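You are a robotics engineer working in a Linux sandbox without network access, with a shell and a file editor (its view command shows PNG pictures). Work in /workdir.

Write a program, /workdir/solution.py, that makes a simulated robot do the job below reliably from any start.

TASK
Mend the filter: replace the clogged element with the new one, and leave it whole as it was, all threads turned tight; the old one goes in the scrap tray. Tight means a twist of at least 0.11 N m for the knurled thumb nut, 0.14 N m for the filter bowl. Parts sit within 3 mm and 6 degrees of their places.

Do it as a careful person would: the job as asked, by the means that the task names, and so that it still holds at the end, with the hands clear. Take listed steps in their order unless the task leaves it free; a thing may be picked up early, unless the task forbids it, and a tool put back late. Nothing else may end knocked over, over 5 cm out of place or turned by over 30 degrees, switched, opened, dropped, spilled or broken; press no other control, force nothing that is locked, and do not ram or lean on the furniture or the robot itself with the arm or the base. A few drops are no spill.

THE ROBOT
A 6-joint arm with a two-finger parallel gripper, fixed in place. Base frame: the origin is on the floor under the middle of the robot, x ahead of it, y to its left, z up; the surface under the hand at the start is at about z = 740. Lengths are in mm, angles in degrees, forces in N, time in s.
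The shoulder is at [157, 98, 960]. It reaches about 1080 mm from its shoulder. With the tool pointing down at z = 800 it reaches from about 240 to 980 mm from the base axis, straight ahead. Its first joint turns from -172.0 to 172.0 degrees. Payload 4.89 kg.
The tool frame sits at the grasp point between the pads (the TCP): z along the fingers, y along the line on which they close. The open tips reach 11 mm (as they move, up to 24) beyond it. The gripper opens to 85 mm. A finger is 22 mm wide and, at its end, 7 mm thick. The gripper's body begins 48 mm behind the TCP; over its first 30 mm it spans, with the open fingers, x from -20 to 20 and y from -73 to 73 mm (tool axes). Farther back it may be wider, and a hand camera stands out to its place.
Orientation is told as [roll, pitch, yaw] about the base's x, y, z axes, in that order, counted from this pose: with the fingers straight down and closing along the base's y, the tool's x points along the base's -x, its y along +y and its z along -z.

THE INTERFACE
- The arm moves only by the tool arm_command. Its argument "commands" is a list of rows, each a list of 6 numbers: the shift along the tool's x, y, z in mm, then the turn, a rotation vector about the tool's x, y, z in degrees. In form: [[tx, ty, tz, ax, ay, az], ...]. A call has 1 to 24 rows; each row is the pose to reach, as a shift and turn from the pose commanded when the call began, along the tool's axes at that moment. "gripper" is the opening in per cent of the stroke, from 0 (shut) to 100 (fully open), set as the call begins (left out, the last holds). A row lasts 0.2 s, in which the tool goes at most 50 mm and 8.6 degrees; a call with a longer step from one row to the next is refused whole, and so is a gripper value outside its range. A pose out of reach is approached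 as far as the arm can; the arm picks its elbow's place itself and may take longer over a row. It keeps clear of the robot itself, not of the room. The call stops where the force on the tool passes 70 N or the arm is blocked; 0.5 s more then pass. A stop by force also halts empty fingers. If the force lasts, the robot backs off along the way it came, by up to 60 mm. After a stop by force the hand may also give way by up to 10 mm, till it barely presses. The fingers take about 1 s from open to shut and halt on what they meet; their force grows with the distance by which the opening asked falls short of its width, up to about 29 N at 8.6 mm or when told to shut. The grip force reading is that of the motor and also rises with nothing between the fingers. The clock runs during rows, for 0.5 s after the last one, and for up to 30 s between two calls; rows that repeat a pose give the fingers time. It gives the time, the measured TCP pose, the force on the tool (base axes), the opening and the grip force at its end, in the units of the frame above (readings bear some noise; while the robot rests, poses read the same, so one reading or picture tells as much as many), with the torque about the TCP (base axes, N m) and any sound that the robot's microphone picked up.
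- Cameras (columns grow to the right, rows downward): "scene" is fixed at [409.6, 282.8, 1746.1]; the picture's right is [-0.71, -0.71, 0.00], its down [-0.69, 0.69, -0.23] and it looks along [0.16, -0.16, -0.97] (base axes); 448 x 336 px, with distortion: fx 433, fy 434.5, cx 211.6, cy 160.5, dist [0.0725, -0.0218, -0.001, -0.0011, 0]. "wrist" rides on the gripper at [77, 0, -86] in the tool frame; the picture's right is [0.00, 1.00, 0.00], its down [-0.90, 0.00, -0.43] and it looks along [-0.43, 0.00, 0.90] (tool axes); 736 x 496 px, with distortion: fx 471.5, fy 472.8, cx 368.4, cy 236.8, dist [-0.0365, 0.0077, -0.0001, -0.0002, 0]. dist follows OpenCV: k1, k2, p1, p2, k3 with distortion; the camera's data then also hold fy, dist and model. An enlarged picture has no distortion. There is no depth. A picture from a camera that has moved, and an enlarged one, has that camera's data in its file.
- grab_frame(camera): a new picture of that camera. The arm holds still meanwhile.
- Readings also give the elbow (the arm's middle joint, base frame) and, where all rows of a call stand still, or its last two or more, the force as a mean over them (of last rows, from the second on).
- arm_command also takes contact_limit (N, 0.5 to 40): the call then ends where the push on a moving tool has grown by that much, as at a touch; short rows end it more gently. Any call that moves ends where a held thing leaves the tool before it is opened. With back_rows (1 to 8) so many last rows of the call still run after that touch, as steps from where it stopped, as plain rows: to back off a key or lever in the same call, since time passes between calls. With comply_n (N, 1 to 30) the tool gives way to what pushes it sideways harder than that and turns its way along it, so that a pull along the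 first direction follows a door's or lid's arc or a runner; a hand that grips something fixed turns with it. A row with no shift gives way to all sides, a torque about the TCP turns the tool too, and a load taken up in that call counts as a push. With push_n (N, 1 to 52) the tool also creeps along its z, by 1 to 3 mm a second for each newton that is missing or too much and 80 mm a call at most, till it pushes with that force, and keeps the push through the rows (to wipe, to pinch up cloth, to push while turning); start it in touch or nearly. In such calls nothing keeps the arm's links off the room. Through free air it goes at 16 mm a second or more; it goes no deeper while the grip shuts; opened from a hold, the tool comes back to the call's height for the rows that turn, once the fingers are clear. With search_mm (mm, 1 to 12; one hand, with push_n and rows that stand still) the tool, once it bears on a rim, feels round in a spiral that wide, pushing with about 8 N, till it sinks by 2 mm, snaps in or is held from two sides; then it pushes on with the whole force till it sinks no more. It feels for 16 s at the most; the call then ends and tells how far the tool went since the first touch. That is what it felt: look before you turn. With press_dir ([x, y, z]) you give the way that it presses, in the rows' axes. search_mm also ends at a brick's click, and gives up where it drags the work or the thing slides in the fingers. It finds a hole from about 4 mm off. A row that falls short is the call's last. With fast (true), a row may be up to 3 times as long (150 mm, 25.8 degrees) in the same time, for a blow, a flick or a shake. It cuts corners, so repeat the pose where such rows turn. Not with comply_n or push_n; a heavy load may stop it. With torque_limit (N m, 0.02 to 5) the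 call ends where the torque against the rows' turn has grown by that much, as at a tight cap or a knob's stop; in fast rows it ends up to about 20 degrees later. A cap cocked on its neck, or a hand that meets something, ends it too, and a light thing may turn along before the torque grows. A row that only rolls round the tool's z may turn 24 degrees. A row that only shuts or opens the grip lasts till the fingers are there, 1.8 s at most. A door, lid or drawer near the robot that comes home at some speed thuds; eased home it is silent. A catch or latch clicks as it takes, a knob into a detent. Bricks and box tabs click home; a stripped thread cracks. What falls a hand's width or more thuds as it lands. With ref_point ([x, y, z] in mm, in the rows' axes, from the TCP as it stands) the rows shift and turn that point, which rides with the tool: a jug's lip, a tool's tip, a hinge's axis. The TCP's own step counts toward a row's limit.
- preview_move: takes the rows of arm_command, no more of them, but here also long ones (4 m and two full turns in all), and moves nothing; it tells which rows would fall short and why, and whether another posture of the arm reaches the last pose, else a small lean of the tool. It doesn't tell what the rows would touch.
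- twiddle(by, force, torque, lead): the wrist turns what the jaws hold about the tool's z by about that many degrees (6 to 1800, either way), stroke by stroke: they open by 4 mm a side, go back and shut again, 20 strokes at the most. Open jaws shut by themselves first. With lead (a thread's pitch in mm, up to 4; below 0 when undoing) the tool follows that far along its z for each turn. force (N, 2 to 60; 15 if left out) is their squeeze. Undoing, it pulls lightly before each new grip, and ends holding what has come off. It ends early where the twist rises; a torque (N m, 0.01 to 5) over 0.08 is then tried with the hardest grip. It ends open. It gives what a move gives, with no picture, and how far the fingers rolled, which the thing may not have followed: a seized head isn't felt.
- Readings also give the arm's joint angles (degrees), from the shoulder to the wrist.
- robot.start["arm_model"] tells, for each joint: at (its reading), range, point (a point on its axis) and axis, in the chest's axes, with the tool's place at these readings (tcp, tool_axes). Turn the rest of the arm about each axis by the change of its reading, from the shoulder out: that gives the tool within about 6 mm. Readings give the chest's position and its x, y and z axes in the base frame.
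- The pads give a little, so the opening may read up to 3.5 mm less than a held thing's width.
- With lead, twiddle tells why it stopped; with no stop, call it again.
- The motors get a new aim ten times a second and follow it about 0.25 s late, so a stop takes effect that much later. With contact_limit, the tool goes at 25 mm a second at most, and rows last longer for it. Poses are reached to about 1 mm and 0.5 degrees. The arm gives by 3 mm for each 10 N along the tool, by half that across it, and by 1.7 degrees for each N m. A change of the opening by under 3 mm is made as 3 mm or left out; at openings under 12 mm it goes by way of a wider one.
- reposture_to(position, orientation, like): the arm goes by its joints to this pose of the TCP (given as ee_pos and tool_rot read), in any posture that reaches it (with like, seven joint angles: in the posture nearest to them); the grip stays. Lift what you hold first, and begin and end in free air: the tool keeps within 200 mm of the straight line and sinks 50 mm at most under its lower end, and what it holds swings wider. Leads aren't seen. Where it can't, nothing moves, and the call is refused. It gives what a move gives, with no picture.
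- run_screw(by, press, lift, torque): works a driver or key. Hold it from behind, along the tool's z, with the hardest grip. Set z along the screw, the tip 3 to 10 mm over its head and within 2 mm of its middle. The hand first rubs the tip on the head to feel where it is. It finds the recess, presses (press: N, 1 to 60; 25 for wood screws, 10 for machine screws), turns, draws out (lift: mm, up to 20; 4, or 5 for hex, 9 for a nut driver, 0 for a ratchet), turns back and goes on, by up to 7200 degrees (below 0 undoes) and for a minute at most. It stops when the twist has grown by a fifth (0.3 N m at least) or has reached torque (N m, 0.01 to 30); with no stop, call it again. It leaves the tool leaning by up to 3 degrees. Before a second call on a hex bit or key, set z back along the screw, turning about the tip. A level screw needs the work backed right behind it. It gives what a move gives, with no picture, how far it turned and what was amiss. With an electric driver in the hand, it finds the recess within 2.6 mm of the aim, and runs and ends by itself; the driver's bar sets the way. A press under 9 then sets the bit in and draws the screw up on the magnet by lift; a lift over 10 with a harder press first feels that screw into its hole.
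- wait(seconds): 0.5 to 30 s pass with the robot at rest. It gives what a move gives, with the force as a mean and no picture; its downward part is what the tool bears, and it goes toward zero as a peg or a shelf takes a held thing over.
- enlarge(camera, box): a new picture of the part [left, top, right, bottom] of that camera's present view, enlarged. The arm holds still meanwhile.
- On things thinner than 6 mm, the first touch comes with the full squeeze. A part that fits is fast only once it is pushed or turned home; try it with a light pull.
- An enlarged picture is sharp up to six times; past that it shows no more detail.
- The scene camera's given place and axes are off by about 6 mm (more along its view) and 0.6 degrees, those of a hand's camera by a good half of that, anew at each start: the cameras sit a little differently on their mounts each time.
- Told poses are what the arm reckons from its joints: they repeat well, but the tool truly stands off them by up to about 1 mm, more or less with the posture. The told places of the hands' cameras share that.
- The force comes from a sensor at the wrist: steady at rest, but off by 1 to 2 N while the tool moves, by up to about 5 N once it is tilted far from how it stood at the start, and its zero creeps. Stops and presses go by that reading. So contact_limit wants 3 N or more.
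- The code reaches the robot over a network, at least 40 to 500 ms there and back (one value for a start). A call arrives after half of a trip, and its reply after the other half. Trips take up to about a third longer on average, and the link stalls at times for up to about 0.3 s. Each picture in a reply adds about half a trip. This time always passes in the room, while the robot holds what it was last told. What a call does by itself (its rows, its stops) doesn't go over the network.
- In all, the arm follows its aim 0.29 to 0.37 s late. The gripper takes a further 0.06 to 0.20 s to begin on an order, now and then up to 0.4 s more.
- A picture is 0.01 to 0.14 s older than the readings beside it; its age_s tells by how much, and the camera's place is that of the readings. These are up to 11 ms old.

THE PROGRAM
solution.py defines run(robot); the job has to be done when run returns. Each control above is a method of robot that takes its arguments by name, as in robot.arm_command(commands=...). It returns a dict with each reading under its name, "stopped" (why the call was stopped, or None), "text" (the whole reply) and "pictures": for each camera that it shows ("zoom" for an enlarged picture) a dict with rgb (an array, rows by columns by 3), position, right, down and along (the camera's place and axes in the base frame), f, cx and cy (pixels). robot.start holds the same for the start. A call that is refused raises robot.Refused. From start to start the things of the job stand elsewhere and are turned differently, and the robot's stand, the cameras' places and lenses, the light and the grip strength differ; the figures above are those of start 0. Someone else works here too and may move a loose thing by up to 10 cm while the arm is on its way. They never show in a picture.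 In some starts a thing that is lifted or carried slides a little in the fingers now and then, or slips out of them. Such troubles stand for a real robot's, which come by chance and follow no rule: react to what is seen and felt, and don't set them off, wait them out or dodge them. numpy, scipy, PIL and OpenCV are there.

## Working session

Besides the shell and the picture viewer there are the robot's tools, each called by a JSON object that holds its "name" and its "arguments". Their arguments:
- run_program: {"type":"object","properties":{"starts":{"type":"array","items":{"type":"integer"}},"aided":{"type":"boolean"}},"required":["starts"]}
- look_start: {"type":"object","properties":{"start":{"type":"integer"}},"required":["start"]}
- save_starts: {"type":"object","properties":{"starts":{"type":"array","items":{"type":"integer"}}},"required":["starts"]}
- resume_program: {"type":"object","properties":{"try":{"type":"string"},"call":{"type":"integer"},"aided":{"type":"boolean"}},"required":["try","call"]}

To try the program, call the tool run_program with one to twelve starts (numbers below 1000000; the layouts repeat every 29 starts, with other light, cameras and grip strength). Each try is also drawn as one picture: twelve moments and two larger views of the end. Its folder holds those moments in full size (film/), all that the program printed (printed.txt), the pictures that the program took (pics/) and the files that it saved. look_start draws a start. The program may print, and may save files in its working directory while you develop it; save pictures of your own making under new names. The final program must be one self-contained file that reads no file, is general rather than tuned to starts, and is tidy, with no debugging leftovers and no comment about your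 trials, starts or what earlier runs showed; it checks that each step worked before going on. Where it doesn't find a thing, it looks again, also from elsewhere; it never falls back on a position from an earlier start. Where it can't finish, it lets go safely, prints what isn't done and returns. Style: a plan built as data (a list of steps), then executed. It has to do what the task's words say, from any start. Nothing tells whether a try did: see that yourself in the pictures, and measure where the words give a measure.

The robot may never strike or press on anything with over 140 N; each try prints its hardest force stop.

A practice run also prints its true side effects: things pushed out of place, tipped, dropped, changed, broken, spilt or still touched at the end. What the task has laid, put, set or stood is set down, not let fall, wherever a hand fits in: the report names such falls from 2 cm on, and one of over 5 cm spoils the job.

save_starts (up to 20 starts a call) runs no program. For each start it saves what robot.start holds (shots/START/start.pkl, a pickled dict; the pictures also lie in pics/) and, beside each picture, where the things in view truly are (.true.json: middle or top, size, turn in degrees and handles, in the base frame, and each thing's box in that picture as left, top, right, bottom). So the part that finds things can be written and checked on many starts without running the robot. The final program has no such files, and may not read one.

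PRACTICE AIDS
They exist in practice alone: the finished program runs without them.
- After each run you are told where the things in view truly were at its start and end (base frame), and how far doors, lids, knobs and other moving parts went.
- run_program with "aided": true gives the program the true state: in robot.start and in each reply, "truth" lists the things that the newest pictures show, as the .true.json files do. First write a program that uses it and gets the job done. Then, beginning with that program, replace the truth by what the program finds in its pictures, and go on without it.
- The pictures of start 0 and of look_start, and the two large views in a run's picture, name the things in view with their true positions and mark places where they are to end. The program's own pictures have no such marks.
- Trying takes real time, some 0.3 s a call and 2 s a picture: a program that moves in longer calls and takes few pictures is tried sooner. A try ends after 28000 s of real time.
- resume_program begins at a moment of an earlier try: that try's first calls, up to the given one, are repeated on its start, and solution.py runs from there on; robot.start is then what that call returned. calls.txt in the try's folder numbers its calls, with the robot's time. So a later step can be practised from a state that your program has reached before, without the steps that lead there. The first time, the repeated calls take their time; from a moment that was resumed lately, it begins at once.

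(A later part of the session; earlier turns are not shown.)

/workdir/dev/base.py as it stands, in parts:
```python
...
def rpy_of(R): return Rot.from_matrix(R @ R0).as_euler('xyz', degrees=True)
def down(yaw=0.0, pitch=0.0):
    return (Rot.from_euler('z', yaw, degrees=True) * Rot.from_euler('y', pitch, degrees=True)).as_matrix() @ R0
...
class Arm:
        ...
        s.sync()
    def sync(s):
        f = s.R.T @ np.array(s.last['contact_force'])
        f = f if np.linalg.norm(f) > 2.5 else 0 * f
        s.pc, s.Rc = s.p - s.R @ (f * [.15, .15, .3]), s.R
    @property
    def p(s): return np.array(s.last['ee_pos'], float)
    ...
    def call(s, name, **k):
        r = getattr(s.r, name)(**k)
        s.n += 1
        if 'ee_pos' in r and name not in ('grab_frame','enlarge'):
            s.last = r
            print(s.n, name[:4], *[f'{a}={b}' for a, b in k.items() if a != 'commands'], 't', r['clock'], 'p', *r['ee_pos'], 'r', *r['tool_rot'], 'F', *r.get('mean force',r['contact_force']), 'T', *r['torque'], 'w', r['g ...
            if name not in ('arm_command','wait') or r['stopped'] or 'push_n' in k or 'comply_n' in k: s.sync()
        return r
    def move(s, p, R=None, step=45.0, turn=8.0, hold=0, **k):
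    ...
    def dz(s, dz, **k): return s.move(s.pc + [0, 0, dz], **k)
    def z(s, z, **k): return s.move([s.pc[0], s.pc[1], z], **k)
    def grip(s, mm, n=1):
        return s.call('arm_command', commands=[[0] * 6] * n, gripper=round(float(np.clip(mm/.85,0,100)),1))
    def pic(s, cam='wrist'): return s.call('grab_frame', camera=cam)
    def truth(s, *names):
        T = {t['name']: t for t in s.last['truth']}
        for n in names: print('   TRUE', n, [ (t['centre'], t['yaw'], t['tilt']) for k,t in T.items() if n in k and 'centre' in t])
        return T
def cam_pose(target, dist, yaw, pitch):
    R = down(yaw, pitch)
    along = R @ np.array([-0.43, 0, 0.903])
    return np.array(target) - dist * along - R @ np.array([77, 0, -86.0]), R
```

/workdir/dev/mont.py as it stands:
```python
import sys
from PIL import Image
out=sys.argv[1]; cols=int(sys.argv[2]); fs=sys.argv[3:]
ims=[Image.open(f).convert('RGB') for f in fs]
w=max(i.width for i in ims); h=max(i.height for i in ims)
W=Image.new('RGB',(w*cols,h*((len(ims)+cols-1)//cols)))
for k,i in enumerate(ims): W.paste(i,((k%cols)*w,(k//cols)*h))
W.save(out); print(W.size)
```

```bash
cd /workdir && python3 - <<'E'
s=open('dev/base.py').read()
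s=s.replace("""    def sync(s):
        f = s.R.T @ np.array(s.last['contact_force'])
        f = f if np.linalg.norm(f) > 2.5 else 0 * f
        s.pc, s.Rc = s.p - s.R @ (f * [.15, .15, .3]), s.R
""","""    def sync(s, g=1.0):
        f = s.R.T @ np.array(s.last.get('mean force', s.last['contact_force']))
        f = f if np.linalg.norm(f) > 1.5 and s.R[2, 2] < -0.98 else 0 * f
        p = s.p - s.R @ (f * [.15, .15, .3])
        if g == 1.0: s.pc, s.Rc = p, s.R; return
        s.pc = s.pc + g * (p - s.pc)
        s.Rc = s.Rc @ Rot.from_rotvec(g * Rot.from_matrix(s.Rc.T @ s.R).as_rotvec()).as_matrix()
""").replace("or 'comply_n' in k: s.sync()","or 'comply_n' in k: s.sync()\n            else: s.sync(0.5)")
s=s.replace("print(s.n, name[:4], *[f'{a}={b}' for a, b in k.items() if a != 'commands'], 't', r['clock'], 'p', *r['ee_pos'], 'r', *r['tool_rot'], 'F', *r.get('mean force',r['contact_force']), 'T', *r['torque'], 'w', r['gripper_width'], 'g', r['grip_force'], 'j6', r['joint angles'][-1],","print(s.n, *r['ee_pos'], 'y', round(r['tool_rot'][2]), 'F', *np.round(r.get('mean force',r['contact_force']),1), 'T', r['torque'][2], 'w', r['gripper_width'],")
open('dev/base.py','w').write(s)
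E
cat > dev/lib1.py <<'E'
def roll(a, deg, lead=0.0, step=24.0, hold=0, axis=None, **k):
    """deg>0: anticlockwise from above (undo)"""
    n = int(np.ceil(abs(deg) / step))
    d = np.array([0, 0, lead * deg / 360])
    if axis is not None: d[:2] = axis[:2] - a.pc[:2]
    d = a.Rc.T @ d
    rows = [[*(d * (i + 1) / n), 0, 0, -deg * (i + 1) / n] for i in range(n)]
    rows = ([[0] * 6] if 'gripper' in k else []) + rows + [rows[-1]] * hold
    a.pc = a.pc + a.Rc @ np.array(rows[-1][:3]); a.Rc = a.Rc @ Rot.from_rotvec(rows[-1][3:], degrees=True).as_matrix()
    return a.call('arm_command', commands=[[float(v) for v in r] for r in rows], **k)
def j6(a): return a.last['joint angles'][-1]
def roll_to(a, j, **k):
    d = j6(a) - j
    if abs(d) > 1: return roll(a, d, **k)
def pocket(B, yaw, x, y):
    c, s = np.cos(np.radians(yaw)), np.sin(np.radians(yaw))
    return np.array([B[0] + c * x - s * y, B[1] + s * x + c * y, 0.])
def F(a): return np.array(a.last.get('mean force', a.last['contact_force']))
def unscrew(a, H, z, d, lead, name):
    for i in range(12):
        roll_to(a, 160, gripper=(d + 9) / .85)
        a.move(H + [0, 0, z], down(rpy_of(a.Rc)[2]))
        roll_to(a, -160, lead=lead, gripper=0)
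        z += lead * 320 / 360
        r = a.dz(8, contact_limit=4, step=1.5)
        a.truth(name)
        if not r['stopped']: return
        a.z(z)
E
cat > dev/e1.py <<'E'
def run(robot):
    a = Arm(robot)
    H = np.array([686, 140, 0.]); B = (590, 423); by = -87
    a.move(H + [0, 0, 930], down(0))
    a.move(H + [0, 0, 850], down(0))
    a.grip(0)
    a.z(858, step=1.5); a.z(960)
    a.move(pocket(B, by, -70, 40) + [0, 0, 960], down(90))
    a.z(825); a.z(800, contact_limit=4, step=2); a.grip(75); a.truth('guard'); a.z(930)
    a.move(H + [0, 0, 930], down(0)); a.z(852)
    unscrew(a, H, 852, 49, 1.5, 'filter bowl')
    a.z(960)
    a.move(H + [0, 0, 960], down(0))
    a.move(pocket(B, by, 0, 40) + [0, 0, 960], down(90))
    a.z(830); a.z(800, contact_limit=4, step=2); a.grip(68); a.truth('filter bowl'); a.z(930)
    a.move(H + [0, 0, 930], down(0), gripper=40); a.z(871.5)
    unscrew(a, H, 871.5, 22, 1.0, 'nut')
    a.z(920)
    a.move(H + [0, 0, 920], down(0))
    a.move(pocket(B, by, 65, -40) + [0, 0, 920], down(0))
    a.z(790); a.z(770, contact_limit=4, step=2); a.grip(36); a.truth('nut'); a.z(920)
    a.move(H + [0, 0, 920], down(0), gripper=60); a.pic(); a.move(H + [0, 0, 858.5], down(0)); a.grip(0)
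    a.z(864, step=1); a.z(920); a.pic()
    a.move(pocket(B, by, -70, -40) + [0, 0, 920], down(90))
    a.z(790); a.z(765, contact_limit=4, step=2); a.grip(46); a.truth('baffle'); a.z(920)
    a.move(H + [0, 0, 920], down(0), gripper=55); a.pic(); a.move(H + [0, 0, 840], down(0)); a.grip(0)
    for k in range(6): a.dz(1)
    a.z(930)
    a.move([549, -48, 930]); a.z(800); a.z(770, contact_limit=4, step=2); a.grip(45); a.truth('clogged'); a.z(920)
    p, R = cam_pose(H + [0, 0, 815], 210, -31, -45)
    a.move(p + [0, 0, 60], R, gripper=100); a.move(p, R); a.call('enlarge', camera='wrist', box=[218, 110, 518, 360])
    a.dz(100)
    a.move([534, 428, 920], down(0), gripper=55)
E
cat dev/base.py dev/lib1.py dev/e1.py > solution.py
```

```text
(no output)
```

{"name": "run_program", "arguments": {"starts": [0], "aided": true}}

```text
start 0: the program ran to its end; ended at 220 s after 109 calls; force stops 0; side effects: none; picture: runs/010_start0/film.png
truly, at the start (base frame, mm): filter head middle [686.0, 140.0, 796.0], turned -121.0 degrees; new element middle [534.0, 428.0, 773.0], turned -107.0 degrees; filter bowl middle [686.0, 140.0, 833.0], turned -121.0 degrees; bowl guard middle [686.0, 140.0, 828.0], turned -121.0 degrees; scrap tray top [549.0, -48.0, 744.0], turned -78.0 degrees; scrap tray middle [549.0, -48.0, 752.0], turned -78.0 degrees
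truly, at the end (base frame, mm): filter head middle [686.0, 140.0, 796.0], turned -121.0 degrees; new element middle [534.0, 428.0, 773.0], turned -107.0 degrees; baffle disc middle [546.0, 490.0, 757.0], turned -32.0 degrees; knurled thumb nut middle [553.0, 356.0, 758.0], turned 159.0 degrees; filter bowl middle [630.0, 425.0, 799.0], turned 48.0 degrees; bowl guard middle [627.0, 495.0, 794.0], turned -31.0 degrees; clogged element middle [548.0, -47.0, 763.0], turned -121.0 degrees; scrap tray top [549.0, -48.0, 744.0], turned -78.0 degrees; filter service board middle [590.0, 423.0, 747.0], turned -87.0 degrees; air filter leaflet middle [909.0, 228.0, 873.0], turned -88.0 degrees
 nut []
65 686.2 139.4 877.3 y 161 F 1.8 -2.8 0.5 T -0.03 w 22.0
66 685.7 140.8 876.5 y -160 F 0.4 -0.2 -0.3 T -0.02 w 30.8
67 686.3 140.0 876.7 y -160 F 0.1 0.2 -0.4 T -0.02 w 30.8
68 686.1 139.9 877.5 y 160 F 0.2 -0.1 -0.3 T -0.01 w 22.0
69 685.7 139.7 885.8 y 160 F -0.1 0.1 -0.6 T -0.02 w 22.0
   TRUE nut []
70 686.0 139.9 920.2 y 160 F 0.3 0.0 -1.1 T -0.03 w 22.0
71 685.9 139.8 919.4 y 0 F -0.2 -0.1 -0.9 T -0.02 w 22.0
72 553.3 356.4 920.3 y 0 F 0.3 -0.3 -0.6 T 0.01 w 22.0
73 552.6 355.6 790.6 y 0 F 0.2 0.3 -0.3 T -0.01 w 22.0
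74 553.4 355.9 778.5 y 0 F 0.3 0.7 0.5 T 0.0 w 22.0 stopped in row 9: touch
75 553.4 355.9 778.5 y 0 F 0.1 0.6 0.2 T 0.0 w 36.0
   TRUE nut []
76 553.2 355.6 920.0 y 0 F 0.1 -0.3 -0.8 T -0.01 w 36.0
77 685.9 139.8 920.2 y 0 F -0.3 0.4 -0.5 T -0.01 w 50.8
79 685.9 140.0 858.1 y 0 F 0.1 0.2 0.0 T 0.0 w 50.8
80 686.0 140.1 858.0 y 0 F -0.0 0.3 0.3 T 0.01 w 36.0
81 685.8 140.1 863.8 y 0 F -0.1 0.2 -0.8 T -0.02 w 36.0
82 686.1 140.5 920.2 y 0 F 0.0 0.3 -1.0 T -0.01 w 36.0
84 545.9 490.8 920.7 y 90 F 0.4 -0.1 -0.5 T -0.01 w 36.0
85 545.0 490.4 791.4 y 90 F -1.9 0.4 2.5 T 0.04 w 36.0
86 544.9 491.1 788.9 y 90 F -1.5 -0.2 0.8 T 0.0 w 36.0 stopped in row 4: touch
87 545.1 490.3 788.9 y 90 F -0.7 0.2 0.0 T -0.01 w 46.0
   TRUE baffle [([546.0, 490.0, 757.0], -32.0, 0)]
88 546.3 491.0 920.3 y 90 F -0.2 -0.1 -1.0 T -0.03 w 46.0
89 687.9 139.9 919.1 y 0 F 0.3 0.4 -0.6 T -0.01 w 46.0
91 686.8 140.2 839.7 y 0 F 0.6 0.4 -0.4 T 0.01 w 46.0
92 686.6 140.2 839.9 y 0 F 0.5 0.1 -0.2 T 0.01 w 28.0
93 686.6 140.0 840.8 y 0 F 0.5 0.1 -0.3 T 0.01 w 28.0
94 686.4 140.1 841.8 y 0 F 0.4 0.1 -0.6 T 0.01 w 28.0
95 686.6 140.0 842.7 y 0 F 0.5 0.0 -0.7 T -0.01 w 28.0
96 686.5 140.2 843.8 y 0 F 0.4 -0.1 -0.9 T 0.0 w 28.0
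97 686.5 140.3 844.8 y 0 F 0.4 -0.3 -1.1 T -0.01 w 28.0
98 686.6 140.0 845.4 y 0 F 0.3 -0.3 -1.1 T -0.01 w 28.0
99 686.9 140.3 930.1 y 0 F 0.5 0.0 -1.0 T -0.02 w 28.0
100 548.6 -47.8 929.6 y 0 F 0.3 0.7 -0.5 T -0.01 w 28.0
101 548.9 -47.4 800.1 y 0 F 0.1 0.0 -0.7 T 0.01 w 28.0
102 549.4 -47.6 788.0 y 0 F 0.2 -0.2 0.5 T 0.01 w 28.0 stopped in row 9: touch
103 549.4 -47.6 788.0 y 0 F 0.2 -0.0 0.1 T 0.01 w 44.8
   TRUE clogged [([548.0, -47.0, 763.0], -121.0, 0)]
104 548.7 -48.2 919.3 y 0 F 0.3 -0.1 -1.0 T -0.02 w 44.8
105 615.2 182.4 939.5 y -31 F -1.7 -1.4 -0.1 T 0.17 w 84.8
106 615.5 182.6 879.4 y -31 F -2.0 -1.1 0.2 T 0.18 w 84.8
108 615.3 182.0 978.8 y -31 F -2.1 -1.2 -0.2 T 0.15 w 84.8
109 533.8 428.3 920.5 y 0 F 0.1 -0.3 -0.3 T -0.01 w 46.8
```

```bash
cd /workdir; D=$(ls -d runs/* | tail -1); echo $D; grep TRUE $D/printed.txt; cd $D/pics; python3 /workdir/dev/mont.py /workdir/pics/m.png 2 $(ls *.png | grep -v 000_ | tail -4)
```

```text
runs/010_start0
   TRUE guard [([626.0, 495.0, 794.0], -31.0, 0)]
   TRUE filter bowl [([686.0, 140.0, 834.0], -161.0, 0)]
   TRUE filter bowl [([686.0, 140.0, 836.0], 159.0, 0)]
   TRUE filter bowl [([686.0, 140.0, 845.0], 119.0, 0)]
   TRUE filter bowl [([630.0, 425.0, 799.0], 48.0, 0)]
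   TRUE nut []
   TRUE nut []
   TRUE nut []
   TRUE nut []
   TRUE nut []
   TRUE nut []
   TRUE nut []
   TRUE nut []
   TRUE baffle [([546.0, 490.0, 757.0], -32.0, 0)]
   TRUE clogged [([548.0, -47.0, 763.0], -121.0, 0)]
(1472, 998)
```

View /workdir/pics/m.png

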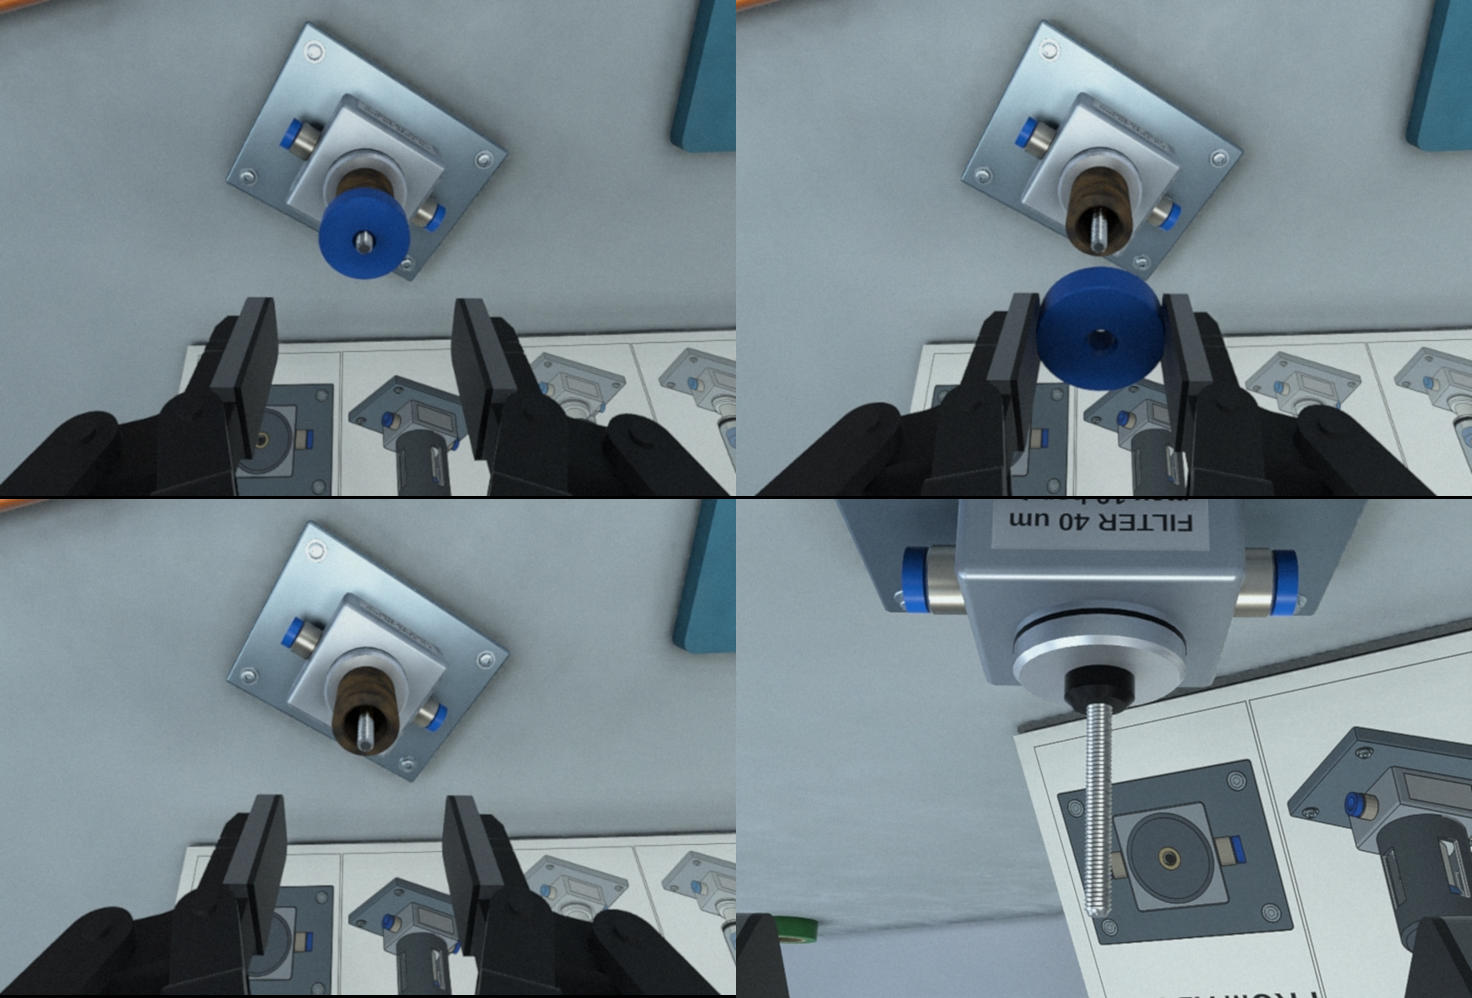

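```bash
cd /workdir && sed -n '1,40p' runs/010_start0/printed.txt; ls -l --time-style=full-iso runs/010_start0 runs/010_start0/pics runs/010_start0/film | awk '{print $7,$9}' | cut -c1-8,19- | tr '\n' ' '
```

```text
1 686.1 140.5 930.3 y 0 F 0.3 -0.1 0.2 T -0.01 w 85.2
2 686.3 139.8 850.6 y 0 F 0.3 -0.3 0.6 T 0.01 w 85.2
3 686.3 139.6 850.8 y 0 F 0.1 -0.3 0.7 T 0.0 w 56.4
4 686.0 139.7 857.5 y 0 F 0.4 0.0 -0.9 T -0.02 w 56.4 heard: pop
5 685.9 139.5 959.8 y 0 F 0.0 -0.1 -1.0 T -0.02 w 56.4
6 626.0 495.1 960.8 y 90 F 0.4 -0.5 -0.4 T -0.01 w 56.4
7 626.2 495.2 825.5 y 90 F 0.4 0.2 -0.6 T 0.0 w 56.4
8 626.1 495.5 816.9 y 90 F 0.1 -0.1 0.8 T 0.0 w 56.4 stopped in row 7: touch
9 626.0 495.5 816.9 y 90 F 0.1 0.0 0.7 T 0.0 w 75.2
   TRUE guard [([626.0, 495.0, 794.0], -31.0, 0)]
10 626.2 495.6 929.4 y 90 F 0.4 -0.2 -0.4 T -0.03 w 75.2
11 686.4 139.4 929.5 y 0 F 0.6 0.6 0.3 T -0.03 w 75.2
12 685.6 139.5 851.7 y 0 F 0.2 -0.3 0.3 T -0.01 w 75.2
13 686.1 139.1 851.7 y -160 F 0.3 -0.3 0.3 T -0.01 w 58.4
14 686.1 140.3 851.7 y -160 F 0.0 -0.6 -0.1 T 0.01 w 58.4
15 686.2 139.6 853.8 y 160 F 0.0 -0.8 2.4 T -0.04 w 48.8
16 686.2 139.6 853.8 y 160 F 0.0 -0.5 -0.8 T -0.01 w 48.8 stopped in row 4: touch
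   TRUE filter bowl [([686.0, 140.0, 834.0], -161.0, 0)]
17 686.2 139.6 853.8 y 160 F 0.3 -0.4 -0.3 T -0.01 w 48.8
18 686.3 140.5 853.3 y -160 F 0.2 -0.4 0.1 T -0.01 w 57.6
19 686.3 140.5 853.3 y -160 F 0.1 -0.2 0.1 T -0.01 w 57.6
20 686.4 139.6 855.5 y 161 F 2.7 -1.9 2.0 T -0.04 w 48.8
21 686.4 139.6 855.5 y 161 F 1.2 -0.6 -0.5 T 0.01 w 48.8 stopped in row 4: touch
   TRUE filter bowl [([686.0, 140.0, 836.0], 159.0, 0)]
22 686.4 139.6 855.5 y 161 F 2.5 -2.1 1.5 T 0.01 w 48.8
23 685.9 139.9 854.9 y -160 F 0.7 -0.2 0.2 T -0.02 w 58.0
24 686.1 139.8 854.9 y -160 F 0.7 -0.2 0.3 T -0.01 w 58.0
25 686.1 139.8 855.6 y 160 F 0.8 -0.2 -0.1 T -0.01 w 48.8
26 686.2 139.9 863.7 y 160 F 0.3 -0.1 -0.7 T -0.03 w 48.8
   TRUE filter bowl [([686.0, 140.0, 845.0], 119.0, 0)]
27 685.8 140.1 960.0 y 160 F 0.3 0.2 -0.6 T -0.04 w 48.8
28 686.4 140.4 960.0 y 0 F 0.2 -0.1 -0.4 T -0.01 w 48.8
29 630.8 425.9 959.1 y 90 F -0.3 -0.3 -0.5 T 0.0 w 48.8
30 630.7 425.4 829.6 y 90 F 0.0 -0.2 0.1 T 0.01 w 48.8
31 630.6 425.4 817.7 y 90 F 0.2 0.0 1.1 T 0.0 w 48.8 stopped in row 9: touch
32 630.5 425.4 817.7 y 90 F -0.1 -0.1 0.7 T 0.0 w 68.0
   TRUE filter bowl [([630.0, 425.0, 799.0], 48.0, 0)]
33 630.1 424.9 929.7 y 90 F 0.3 -0.1 -0.8 T -0.02 w 68.0
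34 686.0 139.9 930.1 y 0 F 0.5 0.6 -0.2 T -0.02 w 34.0
35 686.4 139.8 871.5 y 0 F -0.1 0.0 0.6 T 0.0 w 34.0
    00:00:00 calls.txt 21:23:14 film 00:00:00 film.png 21:22:59 pics 21:23:02 printed.txt 21:18:48 solution.py       00:00:00 00_0s.png 00:00:00 01_18s.png 00:00:00 02_32s.png 00:00:00 03_50s.png 00:00:00 04_71s.png 00:00:00 05_93s.png 00:00:00 06_104s.png 00:00:00 07_124s.png 00:00:00 08_152s.png 00:00:00 09_177s.png 00:00:00 10_197s.png 00:00:00 11_220s.png       00:00:00 000_scene.json 00:00:00 000_scene.png 00:00:00 000_wrist.json 00:00:00 000_wrist.png 00:00:00 102_wrist.json 00:00:00 102_wrist.png 00:00:00 108_wrist.json 00:00:00 108_wrist.png 00:00:00 116_wrist.json 00:00:00 116_wrist.png 00:00:00 135_zoom.json 00:00:00 135_zoom.png 
```

```bash
cd /workdir && cat >> dev/lib1.py <<'E'
def screw(a, H, d, lead, name, goal, n=12):
    z = a.p[2]
    for i in range(n):
        if i == 0: a.z(z - 0.8)
        r = roll_to(a, 160, lead=lead, gripper=0, torque_limit=0.08, step=15 if i else 15)
        z = a.p[2]
        a.truth(name)
        if r['stopped']:
            for k in range(15):
                if a.last['torque'][2] > goal or j6(a) > 168: break
                roll(a, -2.5, lead)
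            if a.last['torque'][2] > goal: break
        if i == 0:
            r = a.dz(5, contact_limit=4, step=1.5); a.z(z)
        roll_to(a, -160, gripper=(d + 9) / .85)
        a.move(H + [0, 0, z], down(rpy_of(a.Rc)[2]))
    a.grip(d + 12)
E
cat > dev/e1.py <<'E'
def run(robot):
    a = Arm(robot)
    H = np.array([686, 140, 0.]); B = (590, 423); by = -87
    a.move([534, 428, 798], down(0)); a.grip(0); a.z(930); a.pic()
    a.move(H + [0, 0, 930], down(0)); a.move(H + [0, 0, 860], down(0), contact_limit=4); a.move(H + [0, 0, 830], down(0), contact_limit=4, step=2)
    a.grip(45); a.truth('new'); a.z(920)
    a.move([546, 490, 920], down(0), gripper=60); a.z(776.5); a.grip(0); a.z(920); a.pic()
    a.move(H + [0, 0, 920], down(0)); a.move(H + [0, 0, 885], down(0)); a.move(H + [0, 0, 850], down(0), contact_limit=4, step=2)
    a.grip(50); a.truth('baffle'); a.z(920)
    a.move([553, 356, 920], down(0), gripper=45); a.z(778.5); a.grip(0); a.z(920); a.pic()
    a.move(H + [0, 0, 920], down(0)); roll_to(a, -160); a.move(H + [0, 0, 885], down(rpy_of(a.Rc)[2])); a.z(865, contact_limit=3, step=1.5)
    screw(a, H, 22, 1.0, 'nut', 0.2)
    a.z(930); a.move(H + [0, 0, 930], down(0)); a.pic()
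    a.move([630.3, 425.4, 930], down(90), gripper=80); a.z(818); a.grip(0); a.z(960)
    a.move(H + [0, 0, 960], down(0)); roll_to(a, -160); a.move(H + [0, 0, 925], down(rpy_of(a.Rc)[2])); a.z(870, contact_limit=4);  a.z(845, contact_limit=3, step=1.5)
    screw(a, H, 49, 1.5, 'filter bowl', 0.25)
    a.z(930); a.move(H + [0, 0, 930], down(0)); a.pic()
    a.move([626.1, 495.3, 930], down(90), gripper=90); a.z(817); a.grip(0); a.z(960)
    a.move(H + [0, 0, 960], down(0)); a.move(H + [0, 0, 945], down(0)); a.z(865, contact_limit=4); a.z(840, contact_limit=3, step=1.5)
    for k in range(8): a.dz(-1)
    a.grip(85); a.z(930); a.truth('guard'); a.pic()
E
cat dev/base.py dev/lib1.py dev/e1.py > solution.py
```

```text
(no output)
```

{"name": "resume_program", "arguments": {"try": "runs/010_start0", "call": 109, "aided": true}}

```text
start 0: the program ran to its end; ended at 461 s after 115 calls; force stops 0; side effects: none; picture: runs/011_start0/film.png
truly, at the start (base frame, mm): filter head middle [686.0, 140.0, 796.0], turned -121.0 degrees; new element middle [534.0, 428.0, 773.0], turned -107.0 degrees; filter bowl middle [686.0, 140.0, 833.0], turned -121.0 degrees; bowl guard middle [686.0, 140.0, 828.0], turned -121.0 degrees; scrap tray top [549.0, -48.0, 744.0], turned -78.0 degrees; scrap tray middle [549.0, -48.0, 752.0], turned -78.0 degrees
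truly, at the end (base frame, mm): filter head middle [685.0, 140.0, 796.0], turned -121.0 degrees; new element middle [685.0, 140.0, 815.0], turned -109.0 degrees; baffle disc middle [685.0, 141.0, 839.0], turned -32.0 degrees; knurled thumb nut middle [685.0, 140.0, 851.0], turned -51.0 degrees; filter bowl middle [685.0, 140.0, 833.0], turned 117.0 degrees; bowl guard middle [627.0, 494.0, 794.0], turned -34.0 degrees; clogged element middle [548.0, -47.0, 763.0], turned -121.0 degrees; scrap tray top [549.0, -48.0, 744.0], turned -78.0 degrees; air filter leaflet middle [909.0, 228.0, 873.0], turned -88.0 degrees; scrap tray middle [549.0, -48.0, 752.0], turned -78.0 degrees; filter service board middle [590.0, 423.0, 747.0], turned -87.0 degrees
 -159 F -0.2 0.0 -0.5 T 0.05 w 48.8
   TRUE filter bowl [([685.0, 140.0, 835.0], 159.0, 0)]
77 685.6 139.9 854.0 y -159 F -0.4 -0.2 -1.1 T 0.02 w 48.8 stopped in row 4: touch
78 685.6 140.0 854.0 y -159 F -0.2 -0.0 -0.6 T 0.03 w 48.8
79 685.5 140.2 854.3 y 160 F 0.4 -0.7 -0.4 T 0.0 w 58.0
80 685.5 140.1 854.3 y 160 F 0.4 -0.8 -0.6 T 0.0 w 58.0
81 685.8 139.7 852.8 y -160 F 0.6 -0.4 -0.1 T 0.02 w 48.8
   TRUE filter bowl [([685.0, 140.0, 833.0], -161.0, 0)]
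82 685.7 139.9 852.8 y 161 F 0.1 -0.7 -0.2 T -0.01 w 58.0
83 685.7 139.8 852.8 y 161 F 0.2 -0.7 -0.3 T -0.01 w 58.0
84 685.8 139.3 852.7 y 96 F -0.5 -0.6 -0.8 T -0.14 w 48.8 stopped in row 7: the torque grew by the amount asked
   TRUE filter bowl [([685.0, 140.0, 833.0], 135.0, 0)]
85 685.7 139.3 852.7 y 95 F 0.0 -0.5 -0.5 T 0.14 w 48.8
86 685.7 139.3 852.7 y 92 F 0.7 -0.9 -0.2 T 0.17 w 48.8
87 685.7 139.3 852.7 y 90 F 0.6 -0.8 -0.4 T 0.19 w 48.8
88 685.7 139.3 852.7 y 88 F -0.3 -0.7 -0.5 T 0.21 w 48.8
89 685.7 139.3 852.6 y 85 F 0.4 -0.6 -0.7 T 0.23 w 48.8
90 685.7 139.3 852.6 y 83 F 0.0 -0.7 -0.3 T 0.25 w 48.8
91 685.6 139.3 852.6 y 80 F 0.2 -0.6 -0.5 T 0.24 w 48.8
92 685.6 139.3 852.6 y 78 F 0.6 -1.0 -0.1 T 0.5 w 48.8
93 685.6 139.3 852.6 y 77 F 0.4 -0.6 -0.0 T -0.01 w 60.8
94 686.2 139.6 930.3 y 77 F 0.2 0.0 -0.9 T -0.03 w 60.8
95 686.3 139.9 929.8 y 0 F 0.4 -0.2 -0.1 T -0.03 w 60.8
97 627.5 496.0 928.9 y 90 F 0.0 -0.6 -0.3 T -0.01 w 76.8
98 626.9 495.7 817.0 y 90 F 0.5 0.1 0.3 T 0.02 w 76.8
99 626.9 495.7 817.0 y 90 F 0.2 -0.1 0.7 T 0.02 w 56.4
100 626.8 495.9 958.3 y 90 F 0.0 0.1 -0.5 T -0.01 w 5.6 stopped in row 4: the held thing left the tool
101 686.0 139.8 960.4 y 0 F 0.0 -0.6 -0.2 T -0.02 w 0.0
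102 686.1 140.0 944.9 y 0 F 0.3 0.0 0.3 T 0.0 w 0.0
103 686.4 139.5 903.6 y 0 F 0.3 -0.6 0.8 T 0.02 w 0.0 stopped in row 2: touch
104 686.4 139.5 903.6 y 0 F 0.6 -0.4 0.8 T 0.01 w 0.0 stopped in row 3: touch
105 686.4 139.5 903.6 y 0 F 0.3 -0.5 2.7 T 0.01 w 0.0
106 686.4 139.5 903.6 y 0 F -0.2 -0.3 4.9 T 0.01 w 0.0
107 686.4 139.5 903.5 y 0 F -0.7 -0.5 7.2 T 0.01 w 0.0
108 686.4 139.5 903.5 y 0 F -1.2 -0.4 9.4 T 0.02 w 0.0
109 686.4 139.5 903.5 y 0 F -1.7 -0.4 11.2 T 0.01 w 0.0
110 686.4 139.5 903.5 y 0 F -2.3 -0.5 13.8 T 0.02 w 0.0
111 686.4 139.5 903.5 y 0 F -2.7 -0.7 15.6 T 0.01 w 0.0
112 686.5 139.5 903.5 y 0 F -3.1 -0.6 17.9 T 0.02 w 0.0
113 686.4 139.4 903.7 y 0 F 0.5 -0.3 0.2 T 0.01 w 85.2
114 686.1 139.7 924.9 y 0 F 0.4 -0.6 -0.5 T -0.01 w 85.2
   TRUE guard [([627.0, 494.0, 794.0], -34.0, 0)]
```

```bash
cd /workdir; D=$(ls -d runs/* | tail -1); echo $D; head -90 $D/printed.txt
```

```text
runs/011_start0
1 534.6 428.7 798.2 y 0 F 0.3 0.1 -0.2 T 0.02 w 46.8
2 534.6 428.7 798.4 y 0 F 0.3 0.1 -0.0 T 0.01 w 28.0
3 534.2 428.1 929.7 y 0 F -0.2 -0.1 -1.3 T -0.02 w 28.0
5 685.0 139.6 929.9 y 0 F -0.2 0.1 -0.6 T -0.01 w 28.0
6 685.4 139.8 860.3 y 0 F -0.1 0.5 0.2 T 0.0 w 28.0
7 685.8 139.9 840.1 y 0 F -0.3 0.0 0.2 T 0.0 w 28.0 stopped in row 14: touch
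8 685.8 139.9 840.1 y 0 F -0.2 0.1 -0.0 T 0.01 w 44.8
   TRUE new [([686.0, 140.0, 815.0], -109.0, 0)]
9 685.6 139.9 919.7 y 0 F -0.2 0.0 -0.9 T -0.02 w 44.8
10 546.5 490.9 918.8 y 0 F 0.3 -0.6 -0.7 T 0.0 w 50.8
11 546.8 489.6 775.7 y 0 F 0.3 0.3 -0.3 T 0.02 w 50.8
12 546.9 489.7 777.5 y 0 F -0.4 -0.5 3.8 T 0.01 w 36.0
13 546.7 491.1 919.4 y 0 F 0.0 0.2 -0.9 T -0.04 w 36.0
15 685.7 140.0 920.2 y 0 F 0.2 0.5 -0.2 T 0.0 w 36.0
16 685.8 140.2 886.0 y 0 F -0.1 0.3 -0.2 T 0.02 w 36.0
17 686.4 140.3 859.5 y 0 F -0.1 0.3 0.8 T -0.01 w 36.0 stopped in row 16: touch
18 686.4 140.3 859.5 y 0 F -0.2 0.2 0.1 T 0.0 w 50.0
   TRUE baffle [([686.0, 140.0, 840.0], -32.0, 0)]
19 686.0 140.0 919.5 y 0 F -0.4 0.3 -1.3 T -0.02 w 50.0
20 554.2 356.7 920.1 y 0 F -0.1 -0.3 -0.2 T -0.01 w 38.0
21 554.3 357.2 778.7 y 0 F -0.1 -0.4 -0.2 T 0.0 w 38.0
22 554.2 357.1 778.7 y 0 F -0.2 -0.4 0.1 T 0.0 w 22.0
23 554.2 357.2 920.1 y 0 F -0.5 0.0 -1.5 T -0.01 w 22.0
25 685.9 139.8 919.5 y 0 F -0.9 0.8 -1.0 T 0.0 w 22.0
26 686.0 139.9 919.5 y 160 F 0.1 0.0 -0.7 T -0.01 w 22.0
27 686.3 139.8 885.3 y 161 F 0.1 -0.1 -0.5 T 0.0 w 22.0
28 685.7 139.8 877.7 y 161 F -0.6 0.0 0.2 T 0.0 w 22.0 stopped in row 7: touch
29 685.6 139.8 877.7 y 161 F -0.5 0.1 2.6 T -0.01 w 22.0
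30 685.7 139.4 876.9 y -160 F -2.7 -1.7 2.9 T 0.01 w 22.0
   TRUE nut [([686.0, 140.0, 857.0], -1.0, 0)]
31 685.7 139.4 876.9 y -160 F -0.3 -0.4 -0.9 T -0.02 w 22.0 stopped in row 4: touch
32 685.7 139.4 876.9 y -160 F -0.1 -0.1 -0.6 T -0.02 w 22.0
33 686.1 140.1 877.0 y 161 F -0.3 -0.5 -0.4 T 0.0 w 30.8
34 686.1 140.0 877.1 y 161 F -0.1 -0.5 -0.3 T 0.0 w 30.8
35 686.3 139.6 876.2 y -159 F -0.3 0.0 -0.2 T 0.01 w 22.0
   TRUE nut [([686.0, 140.0, 856.0], 39.0, 0)]
36 686.4 139.8 875.7 y 160 F -0.3 -0.2 -0.3 T -0.01 w 30.8
37 685.6 140.4 875.9 y 160 F -0.2 -0.2 -0.1 T -0.02 w 30.8
38 685.5 139.2 875.1 y -159 F -2.6 -2.3 -0.1 T 0.01 w 22.0
   TRUE nut [([686.0, 140.0, 855.0], 80.0, 0)]
39 686.1 140.4 875.1 y 160 F 0.2 -0.6 -0.5 T -0.02 w 30.8
40 686.1 140.4 875.2 y 160 F 0.3 -0.4 -0.3 T -0.01 w 30.8
41 685.8 139.5 874.5 y -160 F -2.2 -2.6 0.0 T 0.01 w 22.0
   TRUE nut [([686.0, 140.0, 854.0], 121.0, 0)]
42 686.1 140.0 874.5 y 161 F 0.1 0.0 -0.5 T -0.01 w 30.8
43 686.1 140.0 874.5 y 161 F 0.1 0.0 -0.5 T -0.01 w 30.8
44 686.1 139.8 873.4 y -159 F 2.4 -2.7 -0.1 T 0.02 w 22.0
   TRUE nut [([686.0, 140.0, 853.0], 161.0, 0)]
45 686.0 140.3 873.5 y 161 F -0.4 -0.6 -0.8 T -0.01 w 30.8
46 686.0 140.3 873.4 y 161 F -0.2 -0.6 -0.7 T 0.0 w 30.8
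47 685.5 139.6 872.8 y -159 F -0.3 -0.2 -0.4 T 0.01 w 22.0
   TRUE nut [([686.0, 140.0, 852.0], -159.0, 0)]
48 685.6 139.7 872.9 y 160 F 0.0 -0.7 -0.4 T 0.0 w 30.8
49 685.7 139.7 873.0 y 160 F 0.0 -0.8 -0.2 T -0.01 w 30.8
50 686.2 140.2 872.3 y -82 F 1.5 -0.3 -0.5 T -0.09 w 22.0 stopped in row 20: the torque grew by the amount asked
   TRUE nut [([686.0, 140.0, 851.0], -36.0, 0)]
51 686.2 140.2 872.3 y -82 F -0.1 -0.7 0.0 T 0.09 w 22.0
52 686.2 140.2 872.3 y -84 F -0.3 -1.0 0.4 T 0.09 w 22.0
53 686.2 140.2 872.3 y -87 F 0.3 -0.3 -0.2 T 0.12 w 22.0
54 686.2 140.2 872.3 y -90 F 0.2 -0.9 -0.3 T 0.14 w 22.0
55 686.2 140.2 872.3 y -92 F 0.4 -0.7 -0.2 T 0.16 w 22.0
56 686.3 140.2 872.3 y -94 F 0.3 -0.7 -0.1 T 0.17 w 22.0
57 686.3 140.3 872.3 y -97 F 0.1 -0.3 -0.5 T 0.19 w 22.0
58 686.3 140.3 872.3 y -99 F -0.3 -0.3 0.1 T 0.19 w 22.0
59 686.3 140.4 872.3 y -102 F 0.5 -0.6 0.0 T 0.18 w 21.6
60 686.4 140.4 872.3 y -104 F 0.0 -0.6 -0.1 T 0.2 w 22.0
61 686.4 140.4 872.3 y -107 F -0.1 -0.5 0.3 T 0.21 w 22.0
62 685.7 139.7 872.3 y -107 F 0.4 -0.5 -0.0 T 0.0 w 34.0
63 686.0 140.1 930.4 y -107 F 0.0 -0.5 -1.0 T -0.03 w 34.0
64 686.3 140.2 929.7 y 0 F 0.1 0.1 -0.5 T -0.03 w 34.0
66 631.2 425.3 929.5 y 90 F -0.3 -0.9 -0.5 T -0.01 w 68.0
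67 630.8 425.0 817.5 y 90 F 0.2 -0.5 -0.1 T -0.01 w 68.0
68 630.7 425.0 817.5 y 90 F 0.3 -0.6 0.3 T -0.01 w 48.8
69 630.7 425.1 960.1 y 90 F 0.3 -0.5 -0.6 T -0.02 w 48.8
70 685.8 140.0 960.2 y 0 F 0.0 0.0 -0.4 T -0.01 w 48.8
71 685.9 140.1 960.3 y 160 F 0.3 -0.2 -0.9 T -0.01 w 48.8
72 685.8 140.0 925.0 y 160 F 0.0 -0.2 0.0 T 0.01 w 48.8
73 686.0 140.2 870.0 y 160 F 0.4 -0.2 -0.1 T 0.01 w 48.8
74 685.4 139.9 855.9 y 160 F 0.6 -0.9 0.1 T 0.0 w 48.8 stopped in row 12: touch
75 685.4 139.9 855.9 y 160 F 0.5 -0.6 0.1 T 0.0 w 48.8
76 685.6 139.9 854.0 y -159 F -0.2 0.0 -0.5 T 0.05 w 48.8
   TRUE filter bowl [([685.0, 140.0, 835.0], 159.0, 0)]
77 685.6 139.9 854.0 y -159 F -0.4 -0.2 -1.1 T 0.02 w 48.8 stopped in row 4: touch
78 685.6 140.0 854.0 y -159 F -0.2 -0.0 -0.6 T 0.03 w 48.8
79 685.5 140.2 854.3 y 160 F 0.4 -0.7 -0.4 T 0.0 w 58.0
80 685.5 140.1 854.3 y 160 F 0.4 -0.8 -0.6 T 0.0 w 58.0
81 685.8 139.7 852.8 y -160 F 0.6 -0.4 -0.1 T 0.02 w 48.8
   TRUE filter bowl [([685.0, 140.0, 833.0], -161.0, 0)]
82 685.7 139.9 852.8 y 161 F 0.1 -0.7 -0.2 T -0.01 w 58.0
83 685.7 139.8 852.8 y 161 F 0.2 -0.7 -0.3 T -0.01 w 58.0
```

```bash
cd /workdir && df -h . | tail -1 && cat >> dev/lib1.py <<'E'
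_k=[0]
def snap(a, tag):
    r = a.pic()
    pic = dict(r['pictures']['wrist']); rgb = pic.pop('rgb')
    pic['png'] = cv2.imencode('.png', rgb)[1]
    pickle.dump(dict(pic=pic, tag=tag, p=r['ee_pos'], rot=r['tool_rot'], w=r['gripper_width'], truth=r.get('truth')), open(f'snap_{_k[0]:03d}_{tag}.pkl', 'wb'))
    _k[0] += 1
    return r
def known(T, r):
    for t in r['truth']:
        if 'centre' in t: T[t['name']] = t
E
cat > dev/e1.py <<'E'
def run(robot):
    a = Arm(robot); T = {}
    a.z(1130)
    for y in (30, 400):
        a.move([600, y, 1130], down(0, 12)); known(T, snap(a, 'survey'))
    known(T, a.pic('scene'))
    print(T)
    H = np.array(T['filter head']['centre']) * [1, 1, 0]
    a.move(H + [-30, 0, 1030], down(0)); known(T, snap(a, 'filter'))
    for yaw, dx in ((0, 0), (100, 0), (-100, 0)):
        a.move(H + [0, 0, 925], down(yaw)); known(T, snap(a, 'filter'))
    a.move(H + [0, 0, 950], down(0))
    B = np.array(T['filter service board']['centre']) * [1, 1, 0]
    a.move(B + [-25, 0, 960], down(0)); known(T, snap(a, 'board'))
    if 'new element' in T:
        E = np.array(T['new element']['centre']) * [1, 1, 0]
        a.move(E + [0, 0, 930], down(0)); a.z(850); known(T, snap(a, 'element')); a.z(950)
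    S = np.array(T['scrap tray']['centre']) * [1, 1, 0]
    a.move(S + [0, 0, 950], down(0)); known(T, snap(a, 'tray'))
    pickle.dump(T, open('T.pkl', 'wb'))
E
sed -i 's/^            print(s.n/            if VERB: print(s.n/; s/^SKIP=/VERB=True\nSKIP=/' dev/base.py
(cat dev/base.py dev/lib1.py dev/e1.py; echo "VERB=False") | grep -v "print(T)" > solution.py
```

```text
/dev/vda        252G  1.5G   80G   2% /
```

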